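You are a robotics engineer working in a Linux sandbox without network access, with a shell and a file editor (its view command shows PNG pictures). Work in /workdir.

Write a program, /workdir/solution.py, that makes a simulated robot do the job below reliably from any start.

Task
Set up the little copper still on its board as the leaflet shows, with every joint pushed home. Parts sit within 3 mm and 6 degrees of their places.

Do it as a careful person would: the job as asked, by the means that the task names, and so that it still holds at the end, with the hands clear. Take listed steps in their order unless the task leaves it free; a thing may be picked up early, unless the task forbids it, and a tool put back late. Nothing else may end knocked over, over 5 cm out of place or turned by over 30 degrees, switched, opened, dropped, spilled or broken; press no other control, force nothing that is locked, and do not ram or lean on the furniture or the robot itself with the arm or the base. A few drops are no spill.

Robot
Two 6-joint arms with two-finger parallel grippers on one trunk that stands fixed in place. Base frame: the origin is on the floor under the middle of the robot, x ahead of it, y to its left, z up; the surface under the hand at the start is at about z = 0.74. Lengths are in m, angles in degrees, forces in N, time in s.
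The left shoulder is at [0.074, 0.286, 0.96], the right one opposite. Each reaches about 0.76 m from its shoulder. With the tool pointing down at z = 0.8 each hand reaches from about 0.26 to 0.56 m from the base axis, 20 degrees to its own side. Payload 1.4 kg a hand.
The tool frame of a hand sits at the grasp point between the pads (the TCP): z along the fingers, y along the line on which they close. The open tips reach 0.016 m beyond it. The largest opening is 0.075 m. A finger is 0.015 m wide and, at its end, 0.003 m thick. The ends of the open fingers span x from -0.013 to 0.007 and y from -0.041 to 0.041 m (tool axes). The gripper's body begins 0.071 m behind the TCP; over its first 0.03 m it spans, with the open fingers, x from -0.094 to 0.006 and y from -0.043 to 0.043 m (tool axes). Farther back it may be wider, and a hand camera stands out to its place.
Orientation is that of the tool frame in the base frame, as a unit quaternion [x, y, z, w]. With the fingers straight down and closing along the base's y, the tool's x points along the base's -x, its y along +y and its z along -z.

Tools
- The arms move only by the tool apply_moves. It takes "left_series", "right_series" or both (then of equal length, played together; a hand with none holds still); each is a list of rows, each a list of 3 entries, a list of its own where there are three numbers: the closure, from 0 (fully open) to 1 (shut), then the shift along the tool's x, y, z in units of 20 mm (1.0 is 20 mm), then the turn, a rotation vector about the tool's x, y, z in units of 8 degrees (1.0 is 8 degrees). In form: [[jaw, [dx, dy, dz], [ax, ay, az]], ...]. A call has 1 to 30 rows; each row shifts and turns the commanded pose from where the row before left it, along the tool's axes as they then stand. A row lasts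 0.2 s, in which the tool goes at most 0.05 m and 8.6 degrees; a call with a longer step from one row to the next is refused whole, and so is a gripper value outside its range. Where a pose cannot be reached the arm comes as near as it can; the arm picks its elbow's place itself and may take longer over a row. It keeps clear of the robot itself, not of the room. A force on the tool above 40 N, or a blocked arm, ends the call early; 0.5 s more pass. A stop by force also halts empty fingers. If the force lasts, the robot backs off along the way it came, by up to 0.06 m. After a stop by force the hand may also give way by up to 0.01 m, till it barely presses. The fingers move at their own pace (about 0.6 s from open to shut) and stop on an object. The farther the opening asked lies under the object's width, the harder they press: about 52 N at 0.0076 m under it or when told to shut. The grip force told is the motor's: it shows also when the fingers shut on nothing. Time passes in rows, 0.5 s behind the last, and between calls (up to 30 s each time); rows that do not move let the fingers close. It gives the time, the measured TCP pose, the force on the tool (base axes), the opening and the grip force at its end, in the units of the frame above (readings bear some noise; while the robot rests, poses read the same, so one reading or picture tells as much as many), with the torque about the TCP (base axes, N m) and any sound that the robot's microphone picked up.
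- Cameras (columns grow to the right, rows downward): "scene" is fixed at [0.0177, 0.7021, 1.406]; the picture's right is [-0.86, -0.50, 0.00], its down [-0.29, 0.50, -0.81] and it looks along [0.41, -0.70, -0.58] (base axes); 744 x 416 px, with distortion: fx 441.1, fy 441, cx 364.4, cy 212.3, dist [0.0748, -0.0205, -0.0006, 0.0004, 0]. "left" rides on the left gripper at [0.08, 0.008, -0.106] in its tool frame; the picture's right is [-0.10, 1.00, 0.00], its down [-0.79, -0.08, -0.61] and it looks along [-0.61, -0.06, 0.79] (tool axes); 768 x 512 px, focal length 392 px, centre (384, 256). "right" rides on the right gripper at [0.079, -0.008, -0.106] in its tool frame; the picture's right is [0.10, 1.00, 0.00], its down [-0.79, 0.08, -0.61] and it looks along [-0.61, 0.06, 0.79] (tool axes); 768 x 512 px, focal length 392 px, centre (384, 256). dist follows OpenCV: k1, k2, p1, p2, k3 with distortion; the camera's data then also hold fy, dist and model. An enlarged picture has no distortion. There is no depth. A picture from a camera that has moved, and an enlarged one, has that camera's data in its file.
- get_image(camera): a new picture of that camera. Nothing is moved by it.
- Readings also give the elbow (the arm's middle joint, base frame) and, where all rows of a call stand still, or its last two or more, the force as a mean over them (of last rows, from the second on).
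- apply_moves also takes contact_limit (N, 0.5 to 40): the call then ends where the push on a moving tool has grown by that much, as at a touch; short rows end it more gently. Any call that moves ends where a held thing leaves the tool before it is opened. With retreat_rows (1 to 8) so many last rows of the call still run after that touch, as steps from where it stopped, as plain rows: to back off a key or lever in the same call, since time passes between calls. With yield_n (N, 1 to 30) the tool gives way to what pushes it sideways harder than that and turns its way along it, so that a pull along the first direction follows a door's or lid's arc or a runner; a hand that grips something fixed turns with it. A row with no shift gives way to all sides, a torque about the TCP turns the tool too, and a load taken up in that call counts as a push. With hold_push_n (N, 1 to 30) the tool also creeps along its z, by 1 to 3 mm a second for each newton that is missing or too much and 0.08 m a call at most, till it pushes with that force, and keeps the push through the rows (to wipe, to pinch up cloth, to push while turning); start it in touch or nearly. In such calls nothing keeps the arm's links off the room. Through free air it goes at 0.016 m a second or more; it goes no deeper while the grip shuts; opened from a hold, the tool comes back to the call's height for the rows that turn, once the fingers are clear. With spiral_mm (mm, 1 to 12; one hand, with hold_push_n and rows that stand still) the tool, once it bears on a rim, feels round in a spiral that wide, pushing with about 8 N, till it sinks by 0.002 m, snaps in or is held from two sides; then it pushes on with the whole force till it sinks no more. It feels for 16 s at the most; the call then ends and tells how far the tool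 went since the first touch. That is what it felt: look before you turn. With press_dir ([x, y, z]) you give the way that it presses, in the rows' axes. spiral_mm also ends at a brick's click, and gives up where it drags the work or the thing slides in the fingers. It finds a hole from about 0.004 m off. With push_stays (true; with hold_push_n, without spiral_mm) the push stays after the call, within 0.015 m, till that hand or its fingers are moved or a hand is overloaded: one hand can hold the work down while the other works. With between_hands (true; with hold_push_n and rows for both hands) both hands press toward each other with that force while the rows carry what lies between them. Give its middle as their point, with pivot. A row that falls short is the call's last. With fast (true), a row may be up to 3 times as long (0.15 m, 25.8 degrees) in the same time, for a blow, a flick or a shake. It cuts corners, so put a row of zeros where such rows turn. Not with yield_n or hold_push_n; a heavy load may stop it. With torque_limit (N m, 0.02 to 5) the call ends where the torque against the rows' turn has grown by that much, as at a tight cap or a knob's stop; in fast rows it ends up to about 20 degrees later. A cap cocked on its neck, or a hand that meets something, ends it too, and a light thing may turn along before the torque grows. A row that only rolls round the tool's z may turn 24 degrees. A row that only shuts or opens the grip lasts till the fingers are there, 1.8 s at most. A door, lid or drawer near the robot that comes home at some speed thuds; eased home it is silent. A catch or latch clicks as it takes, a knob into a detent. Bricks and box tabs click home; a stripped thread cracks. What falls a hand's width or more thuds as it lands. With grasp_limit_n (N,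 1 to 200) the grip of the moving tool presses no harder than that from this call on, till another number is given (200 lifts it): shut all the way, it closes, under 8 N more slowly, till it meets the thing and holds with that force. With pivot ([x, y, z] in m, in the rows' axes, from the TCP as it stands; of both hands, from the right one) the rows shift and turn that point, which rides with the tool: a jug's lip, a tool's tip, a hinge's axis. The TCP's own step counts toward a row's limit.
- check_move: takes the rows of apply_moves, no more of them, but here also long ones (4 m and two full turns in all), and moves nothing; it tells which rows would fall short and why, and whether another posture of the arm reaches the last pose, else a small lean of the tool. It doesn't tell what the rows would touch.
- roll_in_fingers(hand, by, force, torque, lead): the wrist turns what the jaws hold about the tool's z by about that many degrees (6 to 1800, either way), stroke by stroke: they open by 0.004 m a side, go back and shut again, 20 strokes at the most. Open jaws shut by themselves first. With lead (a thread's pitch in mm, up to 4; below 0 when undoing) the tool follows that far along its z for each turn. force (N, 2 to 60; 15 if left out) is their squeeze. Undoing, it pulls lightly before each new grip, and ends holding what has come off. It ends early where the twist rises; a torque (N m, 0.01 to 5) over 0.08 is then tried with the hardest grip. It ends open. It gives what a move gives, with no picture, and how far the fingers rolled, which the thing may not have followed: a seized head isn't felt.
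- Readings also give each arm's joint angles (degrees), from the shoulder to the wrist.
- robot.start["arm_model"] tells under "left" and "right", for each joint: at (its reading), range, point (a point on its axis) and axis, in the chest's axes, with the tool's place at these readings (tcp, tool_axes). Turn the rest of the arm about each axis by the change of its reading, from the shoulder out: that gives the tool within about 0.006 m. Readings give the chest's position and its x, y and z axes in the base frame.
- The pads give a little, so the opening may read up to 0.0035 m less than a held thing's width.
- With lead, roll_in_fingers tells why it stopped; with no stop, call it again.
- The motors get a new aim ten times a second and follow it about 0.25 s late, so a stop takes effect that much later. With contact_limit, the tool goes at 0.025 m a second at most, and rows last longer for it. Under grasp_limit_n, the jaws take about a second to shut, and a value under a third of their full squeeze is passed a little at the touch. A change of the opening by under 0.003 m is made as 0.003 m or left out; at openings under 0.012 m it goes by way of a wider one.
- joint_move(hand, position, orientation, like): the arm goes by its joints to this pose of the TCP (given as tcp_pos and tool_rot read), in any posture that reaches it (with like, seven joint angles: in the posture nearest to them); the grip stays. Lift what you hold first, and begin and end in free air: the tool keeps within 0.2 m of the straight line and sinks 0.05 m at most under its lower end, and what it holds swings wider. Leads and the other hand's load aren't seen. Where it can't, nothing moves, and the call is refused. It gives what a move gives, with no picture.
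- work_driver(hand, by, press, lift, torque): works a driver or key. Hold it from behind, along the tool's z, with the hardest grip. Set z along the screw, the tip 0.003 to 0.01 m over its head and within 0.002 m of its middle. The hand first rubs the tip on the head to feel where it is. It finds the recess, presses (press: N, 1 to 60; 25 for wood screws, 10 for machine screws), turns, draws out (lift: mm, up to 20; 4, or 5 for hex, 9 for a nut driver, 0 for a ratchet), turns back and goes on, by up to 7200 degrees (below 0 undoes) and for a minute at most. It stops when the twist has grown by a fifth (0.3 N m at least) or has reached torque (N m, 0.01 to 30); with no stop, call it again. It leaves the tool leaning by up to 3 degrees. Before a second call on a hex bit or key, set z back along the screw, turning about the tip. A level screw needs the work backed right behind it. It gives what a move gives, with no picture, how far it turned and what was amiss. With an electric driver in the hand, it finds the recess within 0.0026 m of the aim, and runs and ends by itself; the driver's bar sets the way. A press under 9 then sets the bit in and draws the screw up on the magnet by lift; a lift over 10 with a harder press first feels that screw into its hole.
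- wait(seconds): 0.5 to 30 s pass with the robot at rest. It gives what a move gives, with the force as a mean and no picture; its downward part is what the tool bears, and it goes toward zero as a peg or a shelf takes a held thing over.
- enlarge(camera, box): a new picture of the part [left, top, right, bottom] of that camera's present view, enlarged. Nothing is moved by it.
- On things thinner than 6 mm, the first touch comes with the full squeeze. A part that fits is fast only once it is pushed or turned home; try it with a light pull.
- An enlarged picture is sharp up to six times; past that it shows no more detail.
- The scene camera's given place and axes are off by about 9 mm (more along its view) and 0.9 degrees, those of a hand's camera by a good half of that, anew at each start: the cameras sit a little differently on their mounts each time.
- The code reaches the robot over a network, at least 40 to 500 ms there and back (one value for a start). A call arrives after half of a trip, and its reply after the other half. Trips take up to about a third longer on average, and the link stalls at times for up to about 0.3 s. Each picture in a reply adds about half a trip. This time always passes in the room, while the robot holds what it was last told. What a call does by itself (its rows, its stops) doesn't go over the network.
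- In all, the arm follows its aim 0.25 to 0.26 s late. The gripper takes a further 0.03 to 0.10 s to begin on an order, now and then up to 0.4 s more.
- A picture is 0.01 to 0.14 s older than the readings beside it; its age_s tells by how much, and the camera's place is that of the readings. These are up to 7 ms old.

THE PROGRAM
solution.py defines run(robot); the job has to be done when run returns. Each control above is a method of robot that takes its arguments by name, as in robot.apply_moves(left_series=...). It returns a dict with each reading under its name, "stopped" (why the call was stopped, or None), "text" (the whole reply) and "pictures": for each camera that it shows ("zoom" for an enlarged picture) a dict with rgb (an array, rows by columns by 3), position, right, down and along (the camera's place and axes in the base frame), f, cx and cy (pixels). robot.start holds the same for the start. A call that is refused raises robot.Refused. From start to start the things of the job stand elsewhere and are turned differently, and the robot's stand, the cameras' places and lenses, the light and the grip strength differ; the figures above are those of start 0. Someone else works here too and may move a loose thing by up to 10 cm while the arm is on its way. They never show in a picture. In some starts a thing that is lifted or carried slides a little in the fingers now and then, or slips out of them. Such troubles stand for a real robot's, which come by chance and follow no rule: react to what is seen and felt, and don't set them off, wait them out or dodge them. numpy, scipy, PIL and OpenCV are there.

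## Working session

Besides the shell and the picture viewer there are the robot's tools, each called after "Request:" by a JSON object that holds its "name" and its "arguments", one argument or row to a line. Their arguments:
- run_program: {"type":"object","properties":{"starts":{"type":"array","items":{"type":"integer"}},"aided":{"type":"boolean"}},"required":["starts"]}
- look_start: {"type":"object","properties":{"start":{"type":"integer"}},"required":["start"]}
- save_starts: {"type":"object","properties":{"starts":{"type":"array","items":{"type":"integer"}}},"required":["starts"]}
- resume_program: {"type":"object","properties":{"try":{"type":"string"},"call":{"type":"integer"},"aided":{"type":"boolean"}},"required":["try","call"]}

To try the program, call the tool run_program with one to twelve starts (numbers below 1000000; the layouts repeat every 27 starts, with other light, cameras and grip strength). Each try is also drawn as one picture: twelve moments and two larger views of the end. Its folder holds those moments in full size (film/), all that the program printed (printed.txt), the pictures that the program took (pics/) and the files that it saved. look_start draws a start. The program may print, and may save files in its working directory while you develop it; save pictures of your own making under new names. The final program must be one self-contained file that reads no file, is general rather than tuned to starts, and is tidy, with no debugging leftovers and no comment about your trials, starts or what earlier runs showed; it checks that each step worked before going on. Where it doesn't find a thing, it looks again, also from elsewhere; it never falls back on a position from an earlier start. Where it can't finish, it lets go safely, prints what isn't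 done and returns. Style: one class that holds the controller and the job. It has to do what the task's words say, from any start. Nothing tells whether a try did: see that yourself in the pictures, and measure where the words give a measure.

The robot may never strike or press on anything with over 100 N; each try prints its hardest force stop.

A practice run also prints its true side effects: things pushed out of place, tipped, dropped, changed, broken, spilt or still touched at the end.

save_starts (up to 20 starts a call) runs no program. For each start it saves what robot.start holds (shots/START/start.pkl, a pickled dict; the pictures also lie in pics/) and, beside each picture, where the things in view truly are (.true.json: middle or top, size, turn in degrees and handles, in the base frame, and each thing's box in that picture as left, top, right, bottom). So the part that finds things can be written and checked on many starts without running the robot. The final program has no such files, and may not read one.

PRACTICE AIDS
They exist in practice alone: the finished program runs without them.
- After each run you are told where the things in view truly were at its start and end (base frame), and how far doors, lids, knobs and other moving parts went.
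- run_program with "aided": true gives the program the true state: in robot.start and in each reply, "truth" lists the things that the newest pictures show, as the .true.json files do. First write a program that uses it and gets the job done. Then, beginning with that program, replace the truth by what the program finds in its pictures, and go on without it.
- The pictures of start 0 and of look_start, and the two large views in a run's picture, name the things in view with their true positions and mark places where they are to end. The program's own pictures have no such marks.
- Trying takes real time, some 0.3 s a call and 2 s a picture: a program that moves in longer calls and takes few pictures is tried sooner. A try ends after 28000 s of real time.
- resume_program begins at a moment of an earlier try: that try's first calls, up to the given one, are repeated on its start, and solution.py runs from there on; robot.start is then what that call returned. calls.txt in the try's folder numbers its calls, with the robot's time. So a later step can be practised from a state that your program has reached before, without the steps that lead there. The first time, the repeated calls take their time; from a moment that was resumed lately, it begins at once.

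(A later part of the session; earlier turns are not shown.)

```bash
cd /workdir; cat src/30_geom.py src/50_arm.py src/60_parts.py
```

```text
# ---------------------------------------------------------------- poses

def norm(v):
    return np.linalg.norm(v, axis=-1)


def unit(v):
    return v / (np.linalg.norm(v, axis=-1, keepdims=True) + 1e-12)


def dot(a, b):
    return np.einsum("...i,...i->...", a, b)


def turn(vector):
    return Rotation.from_rotvec(np.reshape(vector, (-1, 3))).as_matrix().reshape(np.shape(vector)[:-1] + (3, 3))


def rotvec(matrix):
    return Rotation.from_matrix(matrix).as_rotvec()


def rot(axis, angle):
    """Rotation matrices about axis 0, 1 or 2, for one angle or an array of them."""
    angle = np.asarray(angle, float)
    out = np.zeros(angle.shape + (3, 3))
    a, b = (axis + 1) % 3, (axis + 2) % 3
    out[..., axis, axis] = 1
    out[..., a, a] = out[..., b, b] = np.cos(angle)
    out[..., b, a] = np.sin(angle)
    out[..., a, b] = -np.sin(angle)
    return out


def pose(rotation=np.eye(3), position=(0.0, 0.0, 0.0)):
    rotation, position = np.asarray(rotation, float), np.asarray(position, float)
    out = np.zeros(np.broadcast_shapes(rotation.shape[:-2], position.shape[:-1]) + (4, 4))
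    out[..., :3, :3], out[..., :3, 3], out[..., 3, 3] = rotation, position, 1
    return out


def inverse(frame):
    back = np.swapaxes(frame[..., :3, :3], -1, -2)
    return pose(back, -np.einsum("...ij,...j->...i", back, frame[..., :3, 3]))


def apply(frame, points):
    return points @ np.swapaxes(frame[..., :3, :3], -1, -2) + frame[..., None, :3, 3]


def shifted(frame, offset):
    return pose(frame[..., :3, :3], frame[..., :3, 3] + offset)


def nudged(frame, step):
    """The frame shifted and turned about its own origin, along the base's axes."""
    return pose(turn(step[..., 3:]) @ frame[..., :3, :3], frame[..., :3, 3] + step[..., :3])


def difference(frame, other):
    """The step by which nudged() takes other to frame."""
    return np.r_[frame[:3, 3] - other[:3, 3], rotvec(frame[:3, :3] @ other[:3, :3].T)]


def carried(offset):
    """The matrix that gives, for a step of a frame, the step of a frame fixed to it at this offset."""
    return np.block([[np.eye(3), np.cross(np.eye(3), offset).T], [np.zeros((3, 3)), np.eye(3)]])


def swing(a, b):
    """The smallest rotation that takes direction a to direction b."""
    axis = np.cross(a, b)
    return turn(unit(axis if norm(axis) > 1e-9 else np.roll(a, 1)) * np.arctan2(norm(axis), a @ b))


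def thinned(points, spacing):
    return points[np.unique(np.round(points / spacing), axis=0, return_index=True)[1]]


def standing(x, y, yaw=0.0, height=0.0):
    return pose(rot(2, yaw), (x, y, TABLE_Z + height))


def yaw_of(frame):
    return np.arctan2(frame[..., 1, 0], frame[..., 0, 0])


def lean_of(frame):
    return np.arccos(np.clip(frame[..., 2, 2], -1, 1))


def wrap(angle):
    return (angle + np.pi) % (2 * np.pi) - np.pi


# ---------------------------------------------------------------- shapes

def lathe_edges(centre, outline, rounding, kind, spacing):
    """Edge samples of a turned piece: its circular edges, and circles that carry its contour."""
    creases, contours = [], []
    corner = np.array(outline, float)
    side = np.roll(corner, -1, 0) - corner
    normal = unit(np.c_[side[:, 1], -side[:, 0]])
    for i, (r, z) in enumerate(corner):
        if kind == "hole" and r > corner[:, 0].min() + 0.5:
            continue
        before, after = normal[i - 1], normal[i]
        if r > 0:
            bend = np.arctan2(before[0] * after[1] - before[1] * after[0], before @ after)
            radius = rounding if bend > 0 else 0.0
            middle = (r, z) - radius * (before + after) / (1 + before @ after)
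            phi = np.linspace(0, 2 * np.pi, max(12, int(2 * np.pi * r / spacing)), endpoint=False)
            out = np.c_[np.cos(phi), np.sin(phi), 0 * phi]
            lift = lambda v: v[0] * out + v[1] * UP
            inner = 0.0 if kind == "coil" else np.clip(abs(bend) / DEG / 60 - 0.4, 0, 1) * (1.0 if bend > 0 else 0.5)
            creases.append(np.c_[lift(middle) + (*centre, 0), np.cross(UP, out), lift(before), lift(after),
                                 np.tile([radius, 2 * np.pi * r / len(phi), inner, bend > 0], (len(phi), 1))])
        if after[0] > 0.05 and kind != "hole":
            count = max(1, int(norm(side[i]) / spacing + 0.5))
            for k in range(count):
                r_k, z_k = corner[i] + side[i] * (k + 0.5) / count
                contours.append([*centre, z_k, *UP, r_k, *after, norm(side[i]) / count])
    return creases, contours


def hull_edges(hull, rounding, spacing):
    creases = []
    for i, (face, others) in enumerate(zip(hull.simplices, hull.neighbors)):
        for k, j in enumerate(others):
            before, after = hull.equations[i, :3], hull.equations[j, :3]
            if j > i and before @ after < 0.9999:
                a, b = hull.points[np.delete(face, k)]
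                count = max(1, int(norm(b - a) / spacing))
                along = a + np.outer((np.arange(count) + 0.5) / count, b - a)
                inner = 0.5 * (before @ after < 0.8) / (1 + rounding)
                creases.append(np.c_[along - rounding * (before + after) / (1 + before @ after), np.tile(
                    [*unit(b - a), *before, *after, rounding, norm(b - a) / count, inner, 1], (count, 1))])
    return creases


@lru_cache(None)
def lathe_field(outline):
    """Signed distance to a turned piece, over radius and height, in cells of 0.25 mm."""
    corner = np.array(outline, float)
    low = corner[:, 1].min() - 4
    mask = np.zeros((int(4 * (corner[:, 1].max() + 4 - low)), int(4 * (corner[:, 0].max() + 4))), np.uint8)
    cv2.fillPoly(mask, [np.int32(np.round((corner - (0, low)) * 64))], 1, shift=4)
    field = [cv2.distanceTransform(m, cv2.DIST_L2, cv2.DIST_MASK_PRECISE) for m in (1 - mask, mask)]
    return low, (field[0] - field[1] + mask) / 4


def piece_distance(piece, p):
    if piece[0] == "hull":
        return (p @ piece[1][:, :3].T + piece[1][:, 3]).max(-1)
    if piece[0] == "tube":
        line = np.array([(x, 0, z) for x, z in piece[1]])
        best = np.inf
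        for a, b in zip(line, line[1:]):
            along = np.clip((p - a) @ (b - a) / ((b - a) @ (b - a)), 0, 1)
            best = np.minimum(best, norm(p - a - along[..., None] * (b - a)))
        return best - piece[2]
    r = np.hypot(p[..., 0] - piece[1][0], p[..., 1] - piece[1][1])
    if piece[0] == "hole":
        return np.maximum(r - piece[2][0][0], piece[2][0][1] - 1 - p[..., 2])
    low, field = lathe_field(tuple(piece[2]))
    row, column = (p[..., 2] - low) * 4, r * 4
    row_in, column_in = np.clip(row, 0, field.shape[0] - 1), np.minimum(column, field.shape[1] - 1)
    return field[(row_in + 0.5).astype(int), (column_in + 0.5).astype(int)] + np.hypot(row - row_in, column - column_in) / 4


def distance(shape, points):
    """Signed distance (m) of points, given in the shape's own frame, from its surface."""
    best = np.inf
    for piece in shape.pieces:
        d = piece_distance(piece, points / MM)
        best = np.maximum(best, -d) if piece[0] == "hole" else np.minimum(best, d)
    return best * MM


def build_shape(spec):
    pieces, found = [], []
    for piece in spec:
        kind, contours, corners = piece[0], [], None
        if kind == "box":
            corners = [(x, y, z) for x, y, z in np.stack(np.meshgrid(*zip(piece[1], piece[2])), -1).reshape(-1, 3)]
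        if kind in ("box", "hull"):
            hull = ConvexHull(np.array(corners or piece[1], float))
            creases = hull_edges(hull, piece[-1], max(2.5, np.ptp(hull.points, axis=0).max() / 60))
            piece = ("hull", np.unique(hull.equations.round(6), axis=0))
        elif kind == "tube":
            line, creases = np.array([(x, 0, z) for x, z in piece[1]]), []
            for a, b in zip(line, line[1:]):
                count = max(1, int(norm(b - a) / 2.5))
                contours += [[*(a + (b - a) * (k + 0.5) / count), *unit(b - a), piece[2], 1, 0, norm(b - a) / count]
                             for k in range(count)]
        else:
            widest = max(r for r, _ in piece[2])
            creases, contours = lathe_edges(*piece[1:], kind, float(np.clip(widest / 12, 1.5, 4)))
        pieces.append(piece)
        found.append((np.vstack(creases or [np.zeros((0, 16))]), np.reshape(contours, (-1, 10)), 0.15 if kind == "coil" else 1.0))
    creases, contours = [], []
    for i, (crease, contour, trust) in enumerate(found):
        edge = crease[:, :3] + crease[:, 12:13] * unit(crease[:, 6:9] + crease[:, 9:12])
        bare = np.ones(len(crease), bool)
        for j, other in enumerate(pieces):
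            if j != i and other[0] != "hole" and pieces[i][0] != "hole":
                bare &= piece_distance(other, edge) > 0.4
        creases.append(np.c_[crease[bare], np.full(bare.sum(), trust)])
        contours.append(np.c_[contour, np.full(len(contour), trust)])
    creases, contours = np.vstack(creases), np.vstack(contours)
    creases[:, [0, 1, 2, 12, 13]] *= MM
    contours[:, [0, 1, 2, 6, 9]] *= MM
    skin = creases[:, :3] + creases[:, 12:13] * unit(creases[:, 6:9] + creases[:, 9:12])
    phi = np.linspace(0, 2 * np.pi, 16, endpoint=False)[:, None, None]
    across = unit(np.cross(contours[:, 3:6], (0, 1, 0)))
    hoops = contours[:, :3] + contours[:, 6:7] * (np.cos(phi) * across + np.sin(phi) * (0, 1, 0))
    skin = np.vstack([skin, hoops.reshape(-1, 3)])
    low, high = skin.min(0), skin.max(0)
    return Rec(pieces=pieces, creases=creases, contours=contours, skin=skin, coarse=thinned(skin, 8 * MM),
               low=low, high=high, middle=(low + high) / 2, radius=norm(skin - (low + high) / 2).max())


@lru_cache(None)
def shape_of(name):
    return build_shape(SHAPES[name])


def outline_of(shape, eye):
    """The edges that a shape offers to an eye in its own frame, hidden ones included.

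    Gives points, normals across the edge, lengths as seen (0 for no edge), trust, and which are contours.
    """
    c = shape.creases
    ray = unit(eye - c[:, :3])
    across = np.cross(c[:, 3:6], ray)
    seen = norm(across) * c[:, 13]
    outward = unit(c[:, 6:9] + c[:, 9:12])
    across = unit(across) * np.sign(dot(across, outward) + 1e-12)[:, None]
    front1, front2 = dot(c[:, 6:9], ray), dot(c[:, 9:12], ray)
    rim = ((front1 > 0) != (front2 > 0)) & (c[:, 15] > 0)
    trust = np.where(rim, 1.0, c[:, 14] * ((front1 > 0) & (front2 > 0))) * c[:, 16]
    points = [c[:, :3] + c[:, 12:13] * np.where(rim[:, None], across, outward)]
    normals, lengths, trusts, rims = [across], [seen * (trust > 0)], [trust], [rim]
    c = shape.contours
    axis, to_eye = c[:, 3:6], eye - c[:, :3]
    height = dot(to_eye, axis)
    flat = to_eye - height[:, None] * axis
    cos = (c[:, 6] - c[:, 8] / c[:, 7] * height) / (norm(flat) + 1e-12)
    for sign in (1, -1):
        out = cos[:, None] * unit(flat) + sign * np.sqrt(np.clip(1 - cos ** 2, 0, 1))[:, None] * np.cross(axis, unit(flat))
        points.append(c[:, :3] + c[:, 6:7] * out)
        normals.append(c[:, 7:8] * out + c[:, 8:9] * axis)
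        slope = c[:, 7:8] * axis - c[:, 8:9] * out
        lengths.append(c[:, 9] * (abs(cos) < 1) * np.maximum(norm(np.cross(slope, unit(to_eye))), 0.3))
        trusts.append(c[:, 10])
        rims.append(np.ones(len(c), bool))
    return np.vstack(points), np.vstack(normals), np.concatenate(lengths), np.concatenate(trusts), np.concatenate(rims)


def blocked(shape, frame, points, eye, margin):
    """Which of the lines of sight from the points to the eye run through the shape."""
    back = inverse(frame)
    points, eye = apply(back, points), apply(back, eye[None])[0]
    ray, reach = unit(eye - points), norm(eye - points)
    ray = np.where(abs(ray) < 1e-9, 1e-9, ray)
    pad = max(margin, 0) + MM
    ends = np.stack([(shape.low - pad - points) / ray, (shape.high + pad - points) / ray])
    at, stop = np.maximum(ends.min(0).max(1), MM), np.minimum(ends.max(0).min(1), reach)
    hit = np.zeros(len(points), bool)
    todo = np.flatnonzero(at < stop)
    while len(todo):
        steps = at[todo, None] + np.arange(6) * 1.2 * MM
        d = distance(shape, points[todo, None] + steps[..., None] * ray[todo, None]) - margin
        hit[todo] = d.min(1) < 0
        at[todo] = steps[:, -1] + np.maximum(d[:, -1] * 0.7, 1.2 * MM)
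        todo = todo[~hit[todo] & (at[todo] < stop[todo])]
    return hit


# ---------------------------------------------------------------- arms

SIDE = {"left": 1, "right": -1}
OTHER = {"left": "right", "right": "left"}
JOINT_LOW = np.array([-148, -88, 2, -88, 2, -118]) * DEG
JOINT_HIGH = np.array([173, 118, 175, 88, 178, 118]) * DEG
UPPER_ARM, FOREARM, ELBOW_SET = 0.264, np.hypot(0.245, 0.06), np.arctan2(0.06, 0.245)
WRIST_LINK = 0.074
WRIST_TO_TCP = np.array([0.044, 0.0, 0.1663])
TOOL_AHEAD = np.array([[0.0, 0, 1], [0, 1, 0], [-1, 0, 0]])
FOLDED = np.array([0, -15, 80, 70, 90, 0]) * DEG
PARKED = np.array([-55, -10, 90, 70, 90, 0]) * DEG
FULL_OPENING = 0.075
PLATFORM_MIDDLE, PLATFORM_HALF = np.array([0.0, 0.0, 0.877]), np.array([0.182, 0.402, 0.026])
FAR = 0.03
LOCAL_ERROR = spread(0.55 * MM, 0.13 * DEG)
HAND_BALLS = MM * np.array(
    [(x, y, -73, 19) for x in (-81, -57, -33, -9) for y in (-30, -10, 10, 30)] + [(-82, 0, -95, 24)]
    + [(-44, 0, z, 37) for z in (-105, -135)] + [(x, 0, -121, 13) for x in (0, 20, 40, 60)]
    + [(83, y, -116, 22) for y in (-13, 13)], float)
LINK_BALLS = np.array([(t, 0.05) for t in np.arange(0, 1.01, 0.2)] + [(t, 0.045) for t in np.arange(1.2, 2.01, 0.2)]
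                      + [(2.5, 0.042), (3, 0.042), (4, 0.045)])


def arm_foot(hand):
    return np.array([0.06, 0.3 * SIDE[hand], 0.96])


def bearing(hand, point):
    """Direction and distance of a point, in plan, from the foot of an arm."""
    offset = np.asarray(point)[..., :2] - arm_foot(hand)[:2]
    return np.arctan2(offset[..., 1], offset[..., 0]), norm(offset)


def tool_axes(heading, tilt, roll=0.0):
    """The tool leaning by tilt from straight down, its fingers toward heading."""
    return rot(2, heading) @ rot(1, np.pi / 2 - tilt) @ TOOL_AHEAD @ rot(2, roll)


def forward(hand, q):
    """For joint angles q: the tool's pose, and the places of shoulder, elbow, forearm end, wrist and wrist motor."""
    side = SIDE[hand]
    plane = rot(2, -side * q[..., 0])
    fore = q[..., 1] + q[..., 2] - ELBOW_SET
    pitch = q[..., 1] + q[..., 2] + q[..., 3] - np.pi / 2
    joints = [arm_foot(hand) + 0.02 * plane[..., 0]]
    for length, angle in ((UPPER_ARM, q[..., 1]), (FOREARM, fore), (WRIST_LINK, pitch + np.pi / 2), (0.06, pitch)):
        joints.append(joints[-1] + length * (np.sin(angle)[..., None] * plane[..., 0] + np.cos(angle)[..., None] * UP))
    axes = plane @ rot(1, pitch) @ rot(2, side * (q[..., 4] - np.pi / 2)) @ rot(0, -side * q[..., 5]) @ TOOL_AHEAD
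    return pose(axes, joints[3] + axes @ WRIST_TO_TCP), np.stack(joints, -2)


def backward(hand, tool):
    """Joint angles for tool poses, and the room (radians) left to the nearest limit; below 0 is out of reach."""
< truncated lines 336-349 >
...OINT_LOW, JOINT_HIGH - q).min(-1)
    room = np.minimum(room, np.minimum(bend / 3, (70 * DEG - abs(sway))))
    room = np.minimum(room, (norm(wrist[..., :2]) - 0.05) * 5)
    return q, np.where(abs(cos) < 1, room, -1.0)


def fault_slopes(hand, q):
    """How far the tool is off its reading for each of an arm's possible faults, at their likely size."""
    tool, joints = forward(hand, q)
    tip, foot, axes = tool[..., :3, 3], arm_foot(hand), np.moveaxis(tool[..., :3, :3], -1, 0)
    shoulder, elbow, forearm, wrist, motor = np.moveaxis(joints, -2, 0)
    across = rot(2, -SIDE[hand] * q[..., 0])[..., 1]
    hinges = [(UP, foot, 0.5), (across, shoulder, 1.0), (across, elbow, 0.6), (across, forearm, 2.6),
              (unit(motor - wrist), wrist, 1.5), (axes[2], wrist, 1.6)]
    hinges += [(axis, foot, 0.8) for axis in np.eye(3)] + [(axis, tip, 0.4) for axis in axes]
    slides = [(axis, 7.0) for axis in np.eye(3)] + [(axis, 2.5) for axis in axes]
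    columns = [np.concatenate([np.cross(axis, tip - point), axis + 0 * tip], -1) * size * DEG for axis, point, size in hinges]
    columns += [np.concatenate([axis + 0 * tip, 0 * tip], -1) * size * MM for axis, size in slides]
    return np.stack(columns, -1)


def likeness(q, spell, sightings):
    """How much of the error that the faults leave unexplained a posture shares with sighted ones.

    A spell is a time with the same load, in which the error is more alike.
    """
    apart = (np.square(q[..., None, :] - np.reshape([s.q for s in sightings], (-1, 6))) * (1, 1, 1, 1, 1, 0.3)).sum(-1)
    return np.exp(-apart / 0.5) * np.array([1 + 2 * (s.spell == spell) for s in sightings])


def learn_faults(arm):
    """Regresses the arm's error on all the sightings of its true pose."""
    if arm.sightings:
        arm.slopes = np.vstack([fault_slopes(arm.hand, s.q) for s in arm.sightings])
        alike = np.array([likeness(s.q, s.spell, arm.sightings) for s in arm.sightings])
        noise = block_diag(*[s.noise for s in arm.sightings])
        arm.gain = np.linalg.inv(arm.slopes @ arm.slopes.T + np.kron(alike, LOCAL_ERROR) + noise)
        arm.weights = arm.gain @ np.concatenate([s.error for s in arm.sightings])


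def pose_error(arm, q):
    """The expected step from the tool's pose as read to its true pose."""
    local = likeness(q, arm.spell, arm.sightings) @ arm.weights.reshape(-1, 6) @ LOCAL_ERROR
    return fault_slopes(arm.hand, q) @ (arm.slopes.T @ arm.weights) + local


def pose_doubt(arm, q):
    slopes = fault_slopes(arm.hand, q)
    shared = slopes @ arm.slopes.T + np.kron(likeness(q, arm.spell, arm.sightings), LOCAL_ERROR)
    return slopes @ slopes.T + 3 * LOCAL_ERROR - shared @ arm.gain @ shared.T + spread(0.6 * MM, 0.15 * DEG)


def sighting(q, spell, reading, tool):
    """What the pictures alone told of a fitted tool's error."""
    sharp = np.linalg.inv(tool.cov)
    noise = np.linalg.inv(sharp - np.linalg.inv(tool.prior) + np.linalg.inv(spread(0.05, 10 * DEG)))
    error = difference(tool.mean, reading) + noise @ sharp @ difference(tool.pose, tool.mean)
    return Rec(q=q, spell=spell, error=error, noise=noise + spread(0.25 * MM, 0.07 * DEG))


def true_tool(arm, q):
    return nudged(forward(arm.hand, q)[0], pose_error(arm, q))


def order_for(arm, tool):
    """The pose to command so that the tool truly gets to these poses, its joint angles and their room."""
    order = tool
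    for _ in range(2):
        order = nudged(tool, -pose_error(arm, backward(arm.hand, order)[0]))
    return (order, *backward(arm.hand, order))


def strain(q, room):
    """A cost for postures near a limit or with a far turned wrist."""
    cost = 2 * np.clip(1 - room / (14 * DEG), 0, 1) ** 2 + 0.5 * (q[..., 4] - np.pi / 2) ** 2 + 0.12 * q[..., 5] ** 2
    return np.where((room > 2 * DEG) & (abs(q[..., 0]) < 105 * DEG), cost, np.inf)


def hand_pieces(tool, opening):
    """The hand as (shape name, pose) pairs."""
    return [("finger+", tool @ pose(position=(0, opening / 2, 0))),
            ("finger-", tool @ pose(position=(0, -opening / 2, 0))), ("palm", tool), ("lens", tool)]


@lru_cache(None)
def finger_points():
    points = []
    for z in (16, 13, 9, 5, 0, -6, -12, -19, -26, -33, -41, -49, -58):
        back, front, inner, outer = (np.interp(-z, -np.array(FINGER)[:, 0], column) for column in np.array(FINGER).T[1:])
        across = np.linspace(back, front, 2 + int((front - back) / (6 if z > -10 else 12)))
        points += [(x, y, z) for x in across for y in (inner, outer)]
    return np.array(points) * MM


def hand_balls(opening):
    """The hand as balls in the tool's frame, rows of x, y, z and radius; those of the fingers are points."""
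    finger = np.c_[finger_points() + (0, opening / 2, 0), np.zeros(len(finger_points()))]
    return np.vstack([HAND_BALLS, finger, finger * (1, -1, 1, 1)])


def link_balls(hand, q):
    """The arm's links as balls: first those of the upper arm."""
    joints = forward(hand, q)[1]
    share = np.array([np.interp(LINK_BALLS[:, 0], range(5), column) for column in np.eye(5)]).T
    centres = share @ joints
    return np.concatenate([centres, np.broadcast_to(LINK_BALLS[:, 1:], centres.shape[:-1] + (1,))], -1)


def placed_balls(frames, balls):
    centres = apply(frames, balls[:, :3])
    return np.concatenate([centres, np.broadcast_to(balls[:, 3:], centres.shape[:-1] + (1,))], -1)


def gap_to_things(balls, things):
    """The least gap (up to FAR) between each set of balls and the things, which are (name, pose) pairs."""
    flat = balls.reshape(-1, 4)
    gap, low, high = np.full(len(flat), FAR), flat[:, :3].min(0), flat[:, :3].max(0)
    for name, frame in things:
        shape = shape_of(name)
        middle = apply(frame, shape.middle[None])[0]
        if norm(middle - np.clip(middle, low, high)) < shape.radius + FAR + flat[:, 3].max():
            local = apply(inverse(frame), flat[:, :3])
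            near = np.flatnonzero(np.maximum(shape.low - local, local - shape.high).max(1) < FAR + flat[:, 3])
            if len(near):
                gap[near] = np.minimum(gap[near], distance(shape, local[near]) - flat[near, 3])
    return gap.reshape(balls.shape[:-1]).min(-1)


def gap_to_room(balls):
    """The same for the table and the platform that the arms stand on."""
    beyond = abs(balls[..., :3] - PLATFORM_MIDDLE) - PLATFORM_HALF
    platform = norm(np.maximum(beyond, 0)) + np.minimum(beyond.max(-1), 0)
    return (np.minimum(balls[..., 2] - TABLE_Z, platform) - balls[..., 3]).min(-1)


def gap_between(balls, others):
    apart = norm(balls[..., :, None, :3] - others[..., None, :, :3]) - balls[..., :, None, 3] - others[..., None, :, 3]
    return apart.min((-1, -2))


def hand_mask(view, opening, margin):
    """The pixels of a hand camera's view that its own hand covers."""
    mask = np.zeros(view.size[::-1], np.uint8)
    for name, frame in hand_pieces(view.carrier.pose, opening)[:2]:
        for piece in SHAPES[name]:
            cover(view, mask, apply(frame, np.array(piece[1]) * MM))
    for half, front in ((opening / MM / 2 + 25, -58), (52, -66)):
        palm = [(x, y, z) for x in (-96, 6) for y in (-half, half) for z in (-85, front)]
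        cover(view, mask, apply(view.carrier.pose, np.array(palm) * MM))
    return np.uint8(cv2.distanceTransform(1 - mask, cv2.DIST_L2, 3) <= margin * view.f / 0.11)


def rows_for(poses, jaw):
    """The rows of apply_moves that lead through commanded poses."""
    steps = inverse(poses[:-1]) @ poses[1:]
    return [[jaw, (step[:3, 3] / 0.02).tolist(), (rotvec(step[:3, :3]) / (8 * DEG)).tolist()] for step in steps]


def between(start, end, count):
    """Poses on the straight way from start to end, without start."""
    return nudged(start, np.outer(np.arange(1, count + 1) / count, difference(end, start)))


def paced(poses, pace, ease):
    """Poses, one for each row, along a way: no step is over pace, and the first and last steps are shorter."""
    steps = [difference(b, a) for a, b in zip(poses, poses[1:])]
    effort = np.r_[0, np.cumsum([max(norm(s[:3]) / pace, norm(s[3:]) / min(7 * DEG, 5 * pace), 1e-9) for s in steps])]
    count = int(np.ceil(effort[-1] + 2 * ease))
    speed = np.minimum(np.minimum(np.arange(1, count + 1), np.arange(count, 0, -1)) / (ease + 1), 1)
    at = np.interp(np.cumsum(speed) / speed.sum() * effort[-1], effort, np.arange(len(poses)))
    index = np.minimum(at.astype(int), len(steps) - 1)
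    return np.concatenate([poses[:1], nudged(poses[index], np.array(steps)[index] * (at - index)[:, None])])


# ---------------------------------------------------------------- the parts and how to hold them

def part(base, x, z, entry, over, press, grasps):
    """A part sits at (x, 0, z) on its base, the last entry mm of its way in a socket, and comes in from over mm above.

    To push it home the soft arm is sent press mm beyond. Grasps are (middle, closing direction, width, force, cost).
    """
    return Rec(base=base, seat=pose(position=(x * MM, 0, z * MM)), entry=entry * MM, over=over * MM, press=press * MM,
               grasps=grasps)


X, Y, Z = (1, 0, 0), (0, 1, 0), (0, 0, 1)
ROUND_TUBE = [(0.151 * np.sin(a), np.cos(a), 0.989 * np.sin(a)) for a in np.arange(-75, 91, 15) * DEG]
PARTS = {
    "cup": part("board", 65, 18, 6.5, 35, 3, [((0, 0, 36), Y, 40.5, 22, 0), ((0, 0, 20), Y, 35, 22, 0.8),
                                              ((0, 0, 5), Y, 32, 22, 0.8)]),
    "burner": part("board", -65, 18, 6.5, 35, 3, [((0, 0, 14), Y, 44, 35, 0), ((0, 0, 16), Y, 44, 35, 0.3),
                                                  ((0, 0, 7), Y, 44, 35, 0.6)]),
    "stand": part("board", 65, 18, 10, 65, 3, [((0, 0, 58), Y, 58, 40, 0)]
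                  + [((x, 0, z), Y, 58, 60, 0.7) for x, z in ((-30, 56), (30, 56), (-38, 20), (38, 20))]
                  + [((x, 0, 58), X, 29, 60, 0.9) for x in (-31.5, 31.5)]
                  + [((x, y, z), X, 16, 60, 1.2) for x in (-38, 38) for y, z in ((-20, 30), (20, 30), (0, 9))]
                  + [((x, y, 58), Z, 12, 60, 1.2) for x in (-17, 17) for y in (-22, 22)]),
    "furnace": part("board", -65, 18, 6.5, 58, 3, [((0, 47.5, 47), Y, 7, 60, 0), ((0, 45.5, 6), Y, 3, 60, 0.8)]),
    "tub": part("stand", 0, 56, 7.5, 32, 3, [((0, 36.5, 72.5), Y, 5, 60, 0), ((0, 0, 3), Y, 40, 60, 1.0)]),
    "boiler": part("furnace", 0, 42, 10, 34, 4, [((0, 0, 70), Y, 56, 40, 0), ((0, 26.5, 71), Y, 3, 60, 1.5)]),
    "worm": part("tub", 0, 12, 10, 88, 6, [((0, 0, 75), Y, 21, 60, 0), ((0, 0, 45), Y, 44.5, 25, 1.0)]),
    "sieve": part("boiler", 0, 61, 15.5, 40, 4, [((0, 0, 25), Y, 14, 25, 0), ((0, 0, 2), Y, 48.4, 25, 1.0)]),
    "dome": part("boiler", 0, 68, 8, 48, 6, [((0, 0, 55), Y, 21, 60, 0), ((0, 0, 24), Y, 60, 60, 0.6)]),
    "neck": part("dome", 65, 28, 12, 36, 6, [((0, 0, 46), axis, 12, 60, 0.8 * abs(axis[2])) for axis in ROUND_TUBE]),
    "thermometer": part("neck", -43.2, 60, 13, 36, 5, [((0, 0, 18.5), Y, 30, 60, 0), ((0, 0, 21), Y, 30, 60, 0.5),
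                                                       ((0, 0, 5), Y, 6.4, 60, 1.0)]),
}
FIXTURES = ["board", "pipe holder", "block"]
SYMMETRY = {"board": 1, "pipe holder": 1, "leaflet": 1, "neck": 1, "stand": 2, "block": 4}
NECK_IN_HOLDER = pose(position=(0, 0, 6 * MM))
APPROACH, LIFT, CRUISE = 0.045, 0.035, 0.105
GOOD_ENOUGH = 4.5
GRIP_DOUBT = np.diag(np.square([2.5 * MM, 1.0 * MM, 2.5 * MM, 2.5 * DEG, 5 * DEG, 2.5 * DEG]))
GRIP_DRIFT = np.diag(np.square([0.7 * MM, 0.2 * MM, 0.7 * MM, 0.3 * DEG, 1 * DEG, 0.3 * DEG]))


def twins(name, count):
    """The turns about its own axis that leave a part as it was; count of them if it is round."""
    return pose(rot(2, np.linspace(0, 2 * np.pi, SYMMETRY.get(name, count), endpoint=False)))


def open_width(width):
    return min(width + 0.016, FULL_OPENING)


def release_width(width):
    return min(width + 0.011, FULL_OPENING)


@lru_cache(None)
def grasps_of(name):
    """The tool poses, in a part's frame, in which the fingers hold it without touching it elsewhere."""
    grasps = []
    for middle, closing, width, force, cost in PARTS[name].grasps:
        depths = [(6, 0.0), (9, 0.1), (12, 0.45)] + [(15, 1.2)] * (width > 13 and name not in SYMMETRY)
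        for y in np.outer((1, -1) if name in SYMMETRY or middle[1] else (1,), closing):
            down = unit(y[2] * y - UP + (0, 1e-6, 0))
            for angle in np.arange(-180, 180, 10 if name in SYMMETRY else 5) * DEG:
                z = turn(angle * y) @ down
                axes = np.column_stack([np.cross(y, z), y, z])
                for depth, extra in depths:
                    frame = pose(axes, (middle - axes @ (-3, 0, depth)) * MM)
                    openings = (width * MM + 3 * MM, (width * MM + open_width(width * MM)) / 2, open_width(width * MM))
                    gaps = [gap_to_things(placed_balls(frame, hand_balls(o)), [(name, np.eye(4))]) for o in openings]
                    if gaps[0] > -0.8 * MM and min(gaps[1:]) > 1.2 * MM:
                        grasps.append(Rec(frame=frame, width=width * MM, force=force, middle=np.array(middle) * MM,
                                          cost=cost + extra + 0.5 * (1 + z[2])))
    return grasps


@lru_cache(None)
def resting_poses(name):
    """The poses, round the origin and at height 0, in which a part can lie on a table; upright comes first."""
    shape = shape_of(name)
    downs = {"stand": [-UP, UP, X, Y], "neck": [Y, np.negative(Y)]}.get(name, [-UP])
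    if name not in SYMMETRY:
        around = -rot(1, np.arange(20, 181) * DEG)[:, :, 2]
        height = ((shape.skin - shape.skin.mean(0)) @ around.T).max(0)
        downs = downs + [around[k] for k in range(5, len(around)) if k == k - 5 + height[k - 5:k + 6].argmin()]
    frames = [pose(swing(np.array(down), -UP) if down[2] < 0.9999 else rot(0, np.pi)) for down in downs]
    return [shifted(f, -np.r_[apply(f, shape.middle[None])[0, :2], apply(f, shape.skin)[:, 2].min()]) for f in frames]


def cheapest_route(start, seat, stops, own):
    """The cheapest way, with up to three stops, as far as the costs at its places are known.

    Gives its cost and its legs: (hand's number, grasp's number, place to take from, place to put).
    """
    puts, takes = (np.array([seat.least] + [stop[k].least for stop in stops]) for k in (0, 1))
    fees = np.array([np.inf] + [stop[2] for stop in stops])
    remaining = [np.r_[0.0, np.full(len(stops), np.inf)]]
    onward = [own + puts[0]]
    for _ in range(3 if stops else 0):
        remaining.append(np.r_[0.0, (fees + (takes + onward[-1]).min((1, 2)))[1:]])
        onward.append(own + (puts + remaining[-1][:, None, None]).min(0))
    cost, place, legs = (start.least + onward[-1]).min(), start, []
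    while np.isfinite(cost) and place is not None:
        hand, grasp = np.unravel_index((place.least + onward.pop()).argmin(), place.least.shape)
        put, take, _ = ([(seat, None, 0)] + stops)[(puts[:, hand, grasp] + remaining.pop()).argmin()]
        legs.append((hand, grasp, place, put))
        place = take
    return cost, legs
```

```bash
cd /workdir; cat src/40_vision.py
```

```text
# ---------------------------------------------------------------- pictures

def spread(shift, lean, height=None, yaw=None):
    return np.diag(np.square([shift, shift, height or shift, lean, lean, yaw or lean]))


def body(frame, prior=None, parent=None):
    """A pose that a fit may change. mean is where it is expected and prior the covariance of that,
    both in the frame of the parent body if there is one. Without a prior it is fixed."""
    mean = frame.copy() if parent is None else inverse(parent.pose) @ frame
    return Rec(pose=frame.copy(), mean=mean, prior=prior, parent=parent, cov=prior)


def fixed(bodies):
    return {name: body(b.pose) for name, b in bodies.items()}


def camera_pose(picture):
    axes = np.column_stack([picture["right"], picture["down"], picture["along"]])
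    return pose(Rotation.from_matrix(axes).as_matrix(), picture["position"])


def make_view(picture, carrier, mount=np.eye(4)):
    """A picture made ready for fitting; its camera sits at mount on the body carrier."""
    rgb = np.asarray(picture["rgb"])
    image = cv2.GaussianBlur(rgb.astype(np.float32), (0, 0), 0.7)
    red, green, blue = cv2.split(cv2.GaussianBlur(image, (0, 0), 0.6))
    bluish = np.minimum((blue - red) / (blue + red + 30), 1.6 * (green - red) / (green + red + 30))
    table = bluish > 0.15
    usual, bright = (np.median(bluish[table]), np.median(blue[table])) if table.mean() > 0.02 else (0.3, 130.0)
    table = np.clip((bluish / usual - 0.25) / 0.3, 0, 1) * np.clip((blue / bright - 0.25) / 0.15, 0, 1)
    return Rec(image=image, table=table.astype(np.float32), size=np.array(rgb.shape[1::-1]), f=picture["f"],
               centre=np.array([picture["cx"], picture["cy"]]) - 0.5, carrier=carrier, mount=mount,
               hidden=np.zeros(rgb.shape[:2], np.uint8), screens=[], grain=None)


def lens_of(view):
    return view.carrier.pose @ view.mount


def project(view, points):
    local = apply(inverse(lens_of(view)), points)
    return view.centre + view.f * local[..., :2] / np.maximum(local[..., 2:], 1e-4), local[..., 2]


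def sight(view, pixels):
    """Directions, in the base frame, of the lines of sight through pixels."""
    rays = np.c_[(np.reshape(pixels, (-1, 2)) - view.centre) / view.f, np.ones(np.size(pixels) // 2)]
    return unit(rays @ lens_of(view)[:3, :3].T)


def on_level(view, pixels, height):
    rays, eye = sight(view, pixels), lens_of(view)[:3, 3]
    return eye + rays * ((height - eye[2]) / np.minimum(rays[:, 2], -1e-3))[:, None]


def in_picture(view, pixels, depth, border=3):
    inside = (depth > 0.02) & (pixels >= border).all(-1) & (pixels < view.size - border - 1).all(-1)
    at = np.clip(pixels, 0, view.size - 1).astype(int)
    return inside & (view.hidden[at[..., 1], at[..., 0]] == 0)


def cover(view, mask, points, radius=0.0):
    """Paints into the mask the convex outline of points, or of balls of that radius round them."""
    local = apply(inverse(lens_of(view)), points)
    if radius:
        local = (local[:, None] + radius * BALL).reshape(-1, 3)
    if local[:, 2].max() > 0.01:
        pixels = view.centre + view.f * local[:, :2] / np.maximum(local[:, 2:], 0.01)
        cv2.fillConvexPoly(mask, cv2.convexHull(np.int32(np.clip(pixels, -9000, 9000))), 1)


def visible_edges(view, name, frame, others=()):
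    """The model edges of a thing that the view shows; others are (name, pose, margin) that may hide them."""
    shape, eye = shape_of(name), lens_of(view)[:3, 3]
    points, normals, lengths, trust, rim = outline_of(shape, apply(inverse(frame), eye[None])[0])
    world = apply(frame, points)
    keep = np.flatnonzero((lengths > 0) & in_picture(view, *project(view, world)))
    start = world[keep] + 0.3 * MM * rim[keep, None] * (normals[keep] @ frame[:3, :3].T)
    for other, place, margin in [(name, frame, -0.25 * MM), *others, *view.screens]:
        other = shape_of(other)
        middle = apply(place, other.middle[None])[0]
        if len(keep) and (norm(np.cross(middle - eye, unit(start - eye))) < other.radius + margin).any():
            free = ~blocked(other, place, start, eye, margin)
            keep, start = keep[free], start[free]
    return Rec(name=name, index=keep, points=points[keep], normals=normals[keep], lengths=lengths[keep],
               trust=trust[keep], rim=rim[keep])


def edges_in_view(view, edges, frame):
    """Pixels, normals in the picture and lengths in pixels of model edges."""
    world = apply(frame, edges.points)
    pixels, depth = project(view, world)
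    normal = unit((edges.normals @ frame[:3, :3].T @ lens_of(view)[:3, :3])[:, :2])
    return pixels, normal, edges.lengths * view.f / np.maximum(depth, 0.02)


def pick(image, pixels):
    flat = pixels.reshape(len(pixels), -1, 2).astype(np.float32)
    out = cv2.remap(image, flat, None, cv2.INTER_LINEAR, borderMode=cv2.BORDER_REPLICATE)
    return out.reshape(pixels.shape[:-1] + image.shape[2:])


def find_edges(view, pixels, normal, rim, reach):
    """Looks across each model edge for the picture's edge: its offset in pixels and how clear it is."""
    half = int(np.ceil(2.5 * reach)) + 3
    across = np.arange(-half, half + 1.0)
    tangent = normal[:, ::-1] * (1, -1)
    grid = (pixels[:, None, None] + across[:, None, None] * normal[:, None, None]
            + np.array([-2.0, 0.0, 2.0])[:, None] * tangent[:, None, None])
    strip = pick(view.image, grid)
    line = strip.mean(2)
    step = norm(line[:, 2:] - line[:, :-2])
    askew = norm(strip[:, 1:-1, 2] - strip[:, 1:-1, 0]) / 2
    floor = 4 + 0.045 * norm(line[:, 1:-1])
    clear = np.clip(step ** 2 - 3 * askew ** 2, 0, None) / (step ** 2 + floor ** 2)
    table = pick(view.table, grid[:, :, 1])
    inner, outer = table[:, :-4], table[:, 4:]
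    clear = clear[:, 1:-1] * np.where(rim[:, None], (1 - 0.85 * inner) * (1 + 0.7 * np.clip(outer - inner, 0, 1)), 1 - 0.7 * inner * outer)
    left, middle, right = step[:, :-2], step[:, 1:-1], step[:, 2:]
    offset = across[2:-2] + np.clip(0.5 * (left - right) / np.minimum(left - 2 * middle + right, -1e-6), -0.5, 0.5)
    merit = clear * ((middle >= left) & (middle > right)) * np.exp(-0.5 * (offset / reach) ** 2)
    best = (merit * (middle / (middle.max(1, keepdims=True) + 1e-6)) ** 0.3).argmax(1)
    rows = np.arange(len(best))
    return offset[rows, best], np.minimum(clear[rows, best], 1.3) * (merit[rows, best] > 0)


def grain_of(view, blur):
    """The direction of the picture's edges at doubled angle, and its table share, both blurred."""
    if view.grain is None:
        gx, gy = (cv2.Sobel(view.image, cv2.CV_32F, *order) / 4 for order in ((1, 0), (0, 1)))
        xx, yy, xy = dot(gx, gx), dot(gy, gy), dot(gx, gy)
        scale = xx + yy + (6 + 0.06 * norm(view.image)) ** 2
        view.grain = {0: np.dstack([(xx - yy) / scale, 2 * xy / scale, view.table]).astype(np.float32)}
    if blur not in view.grain:
        view.grain[blur] = cv2.GaussianBlur(view.grain[0], (0, 0), blur)
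        view.grain[blur][..., :2] *= max(1.0, blur / 1.3)
    return view.grain[blur]


def match_scores(view, pixels, normal, weight, rim, blur):
    """How well model edges lie on the picture's edges, for each of several placings of them."""
    grain, normal = grain_of(view, blur), np.broadcast_to(normal, pixels.shape)
    here, nx, ny = pick(grain, pixels), normal[..., 0], normal[..., 1]
    score = here[..., 0] * (nx * nx - ny * ny) + here[..., 1] * 2 * nx * ny
    if rim.any():
        inner, outer = (pick(grain, pixels[:, rim] + side * (1.5 + blur) * normal[:, rim])[..., 2] for side in (-1, 1))
        score[:, rim] += 0.5 * outer * (1 - inner) - 0.5 * inner
    return (score * in_picture(view, pixels, 1.0, 0)) @ weight / (weight.sum() + 1e-9)


def pose_scores(view, edges, frames, blur):
    """The same for several poses of one thing."""
    some = slice(None, None, max(1, len(edges.index) // 200))
    pixels, _ = project(view, apply(frames, edges.points[some]))
    normal = unit((edges.normals[some] @ np.swapaxes(frames[:, :3, :3], 1, 2) @ lens_of(view)[:3, :3])[..., :2])
    return match_scores(view, pixels, normal, (edges.lengths * edges.trust)[some], edges.rim[some], blur)


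def best_shift(view, pixels, normal, weight, rim, reach, blur=1):
    """The shift within reach (pixels) that lays model edges best on the picture's, and its score."""
    every = max(1, len(pixels) // 350)
    pixels, *edges = (a[::every] for a in (pixels, normal, weight, rim))
    best, score = np.zeros(2), 0.0
    for blur in sorted({blur, min(blur, 2), 1}, reverse=True):
        span = np.arange(-int(reach / blur + 1), int(reach / blur + 1) + 1) * float(blur)
        shifts = np.stack(np.meshgrid(span, span), -1).reshape(-1, 2)
        shifts = shifts[norm(shifts) <= reach + blur]
        scores = match_scores(view, pixels + best + shifts[:, None], *edges, blur)
        k = (scores - 0.03 * (norm(shifts) / (reach + blur)) ** 2).argmax()
        best, score, reach = best + shifts[k], scores[k], 1.5 * blur
    return best, score


def edge_rows(view, edges, frame, reach):
    """One equation for each edge found: its slope in the base frame, its offset and its weight."""
    pixels, normal, length = edges_in_view(view, edges, frame)
    offset, clear = find_edges(view, pixels, normal, edges.rim, reach)
    world = apply(frame, edges.points)
    depth = np.maximum(project(view, world)[1], 0.02)
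    slope = np.c_[normal * view.f, -dot(normal, pixels - view.centre)] / depth[:, None] @ lens_of(view)[:3, :3].T
    noise = np.hypot(0.35, 0.12 * MM * view.f / depth)
    share = np.minimum(length / 6, 1) * edges.trust
    return Rec(world=world, slope=slope, offset=offset, noise=noise, share=share, clear=clear,
               weight=share * clear / noise ** 2 / 6)


def in_sight(view, name, frame):
    """Whether a thing may reach into the picture."""
    shape = shape_of(name)
    pixel, depth = project(view, apply(frame, shape.middle[None]))
    reach = 1.5 * view.f * shape.radius / max(depth[0] - shape.radius, 0.01)
    return depth[0] > -shape.radius and (pixel > -reach).all() and (pixel < view.size + reach).all()


def prior_rows(free, slot):
    """The normal equations of what is expected of the free bodies."""
    matrix, vector = np.zeros((6 * len(free),) * 2), np.zeros(6 * len(free))
    for b in free:
        slope, expected, axes = np.zeros((6, 6 * len(free))), b.mean, np.eye(6)
        slope[:, slot[id(b)]] = np.eye(6)
        if b.parent is not None:
            expected, axes = b.parent.pose @ b.mean, np.kron(np.eye(2), b.parent.pose[:3, :3])
            if id(b.parent) in slot:
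                slope[:, slot[id(b.parent)]] = -carried(b.pose[:3, 3] - b.parent.pose[:3, 3])
        weighted = slope.T @ axes @ np.linalg.inv(b.prior) @ axes.T
        matrix += weighted @ slope
        vector += weighted @ difference(expected, b.pose)
    return matrix, vector


def fit(views, things, reaches, others=None):
    """Moves the free bodies of views and things till the model edges lie on the pictures' edges.

    things and others map names to bodies; the others only hide. The edges are sought within each of reaches
    (pixels) in turn. Gives, for each view's number and name, the length (pixels) of edge that should show
    and the share of it that was found in its place.
    """
    bodies = {id(b): b for b in [view.carrier for view in views] + list(things.values())}
    free = [b for b in bodies.values() if b.prior is not None]
    slot = {id(b): slice(6 * i, 6 * i + 6) for i, b in enumerate(free)}
    shown, support = {}, {}
    for count, reach in enumerate(reaches):
        rows = []
        for k, view in enumerate(views):
            if count in (0, len(reaches) // 2):
                near = {n: b for n, b in {**(others or {}), **things}.items() if in_sight(view, n, b.pose)}
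                for name in [n for n in near if n in things]:
                    screens = [(n, b.pose, 0.2 * MM) for n, b in near.items() if n != name]
                    shown[k, name] = visible_edges(view, name, things[name].pose, screens)
            for name, thing in things.items():
                if (k, name) in shown and len(shown[k, name].index) > 3:
                    row = edge_rows(view, shown[k, name], thing.pose, reach)
                    row.key, row.columns, parts = (k, name), [], [np.zeros((len(row.offset), 0))]
                    for b, sign in ((thing, 1), (view.carrier, -1)):
                        if id(b) in slot:
                            row.columns += range(slot[id(b)].start, slot[id(b)].stop)
                            parts.append(sign * np.c_[row.slope, np.cross(row.world - b.pose[:3, 3], row.slope)])
                    row.jacobian = np.hstack(parts)
                    rows.append(row)
        expected, step = prior_rows(free, slot), np.zeros(6 * len(free))
        for _ in range(3):
            matrix, vector = (a.copy() for a in expected)
            for row in rows:
                miss = (row.offset - row.jacobian @ step[row.columns]) / np.maximum(0.6 * reach, 1.3 * row.noise)
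                weighted = row.jacobian.T * (row.weight / (1 + miss ** 2) ** 2)
                matrix[np.ix_(row.columns, row.columns)] += weighted @ row.jacobian
                vector[row.columns] += weighted @ row.offset
            step = np.linalg.solve(matrix, vector)
        for b in free:
            b.pose = nudged(b.pose, step[slot[id(b)]])
    cov = np.linalg.inv(matrix)
    for b in free:
        b.cov = cov[slot[id(b)], slot[id(b)]]
        if id(b.parent) in slot:
            link = np.zeros((6, len(cov)))
            link[:, slot[id(b)]], link[:, slot[id(b.parent)]] = np.eye(6), -carried(b.pose[:3, 3] - b.parent.pose[:3, 3])
            axes = np.kron(np.eye(2), b.parent.pose[:3, :3])
            b.cov = axes.T @ link @ cov @ link.T @ axes
    for row in rows:
        hit = (abs(row.offset - row.jacobian @ step[row.columns]) < 0.4 + 1.5 * row.noise) * np.minimum(row.clear * 2, 1)
        support[row.key] = (6 * row.share.sum(), row.share @ hit / row.share.sum())
    return support


def backing(support, name=None):
    """Of a fit's result: the length of a thing's edges that should show, and the share found."""
    length, share = np.array([(1e-6, 0.0)] + [v for key, v in support.items() if name in (None, key[1])]).T
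    return length.sum(), length @ share / length.sum()


def aim(view, things, reach, blur):
    """Turns the view's camera so that the things, all together, fall best on the picture's edges."""
    parts = []
    for name, thing in things.items():
        if in_sight(view, name, thing.pose):
            edges = visible_edges(view, name, thing.pose)
            parts.append((*edges_in_view(view, edges, thing.pose), edges.trust, edges.rim))
    if sum(len(part[0]) for part in parts) > 10:
        pixels, normal, length, trust, rim = (np.concatenate(a) for a in zip(*parts))
        shift, _ = best_shift(view, pixels, normal, length * trust, rim, reach, blur)
        lens, middle = lens_of(view), pixels.mean(0)
        lens[:3, :3] = swing(sight(view, middle + shift)[0], sight(view, middle)[0]) @ lens[:3, :3]
        view.carrier.pose = lens @ inverse(view.mount)
```

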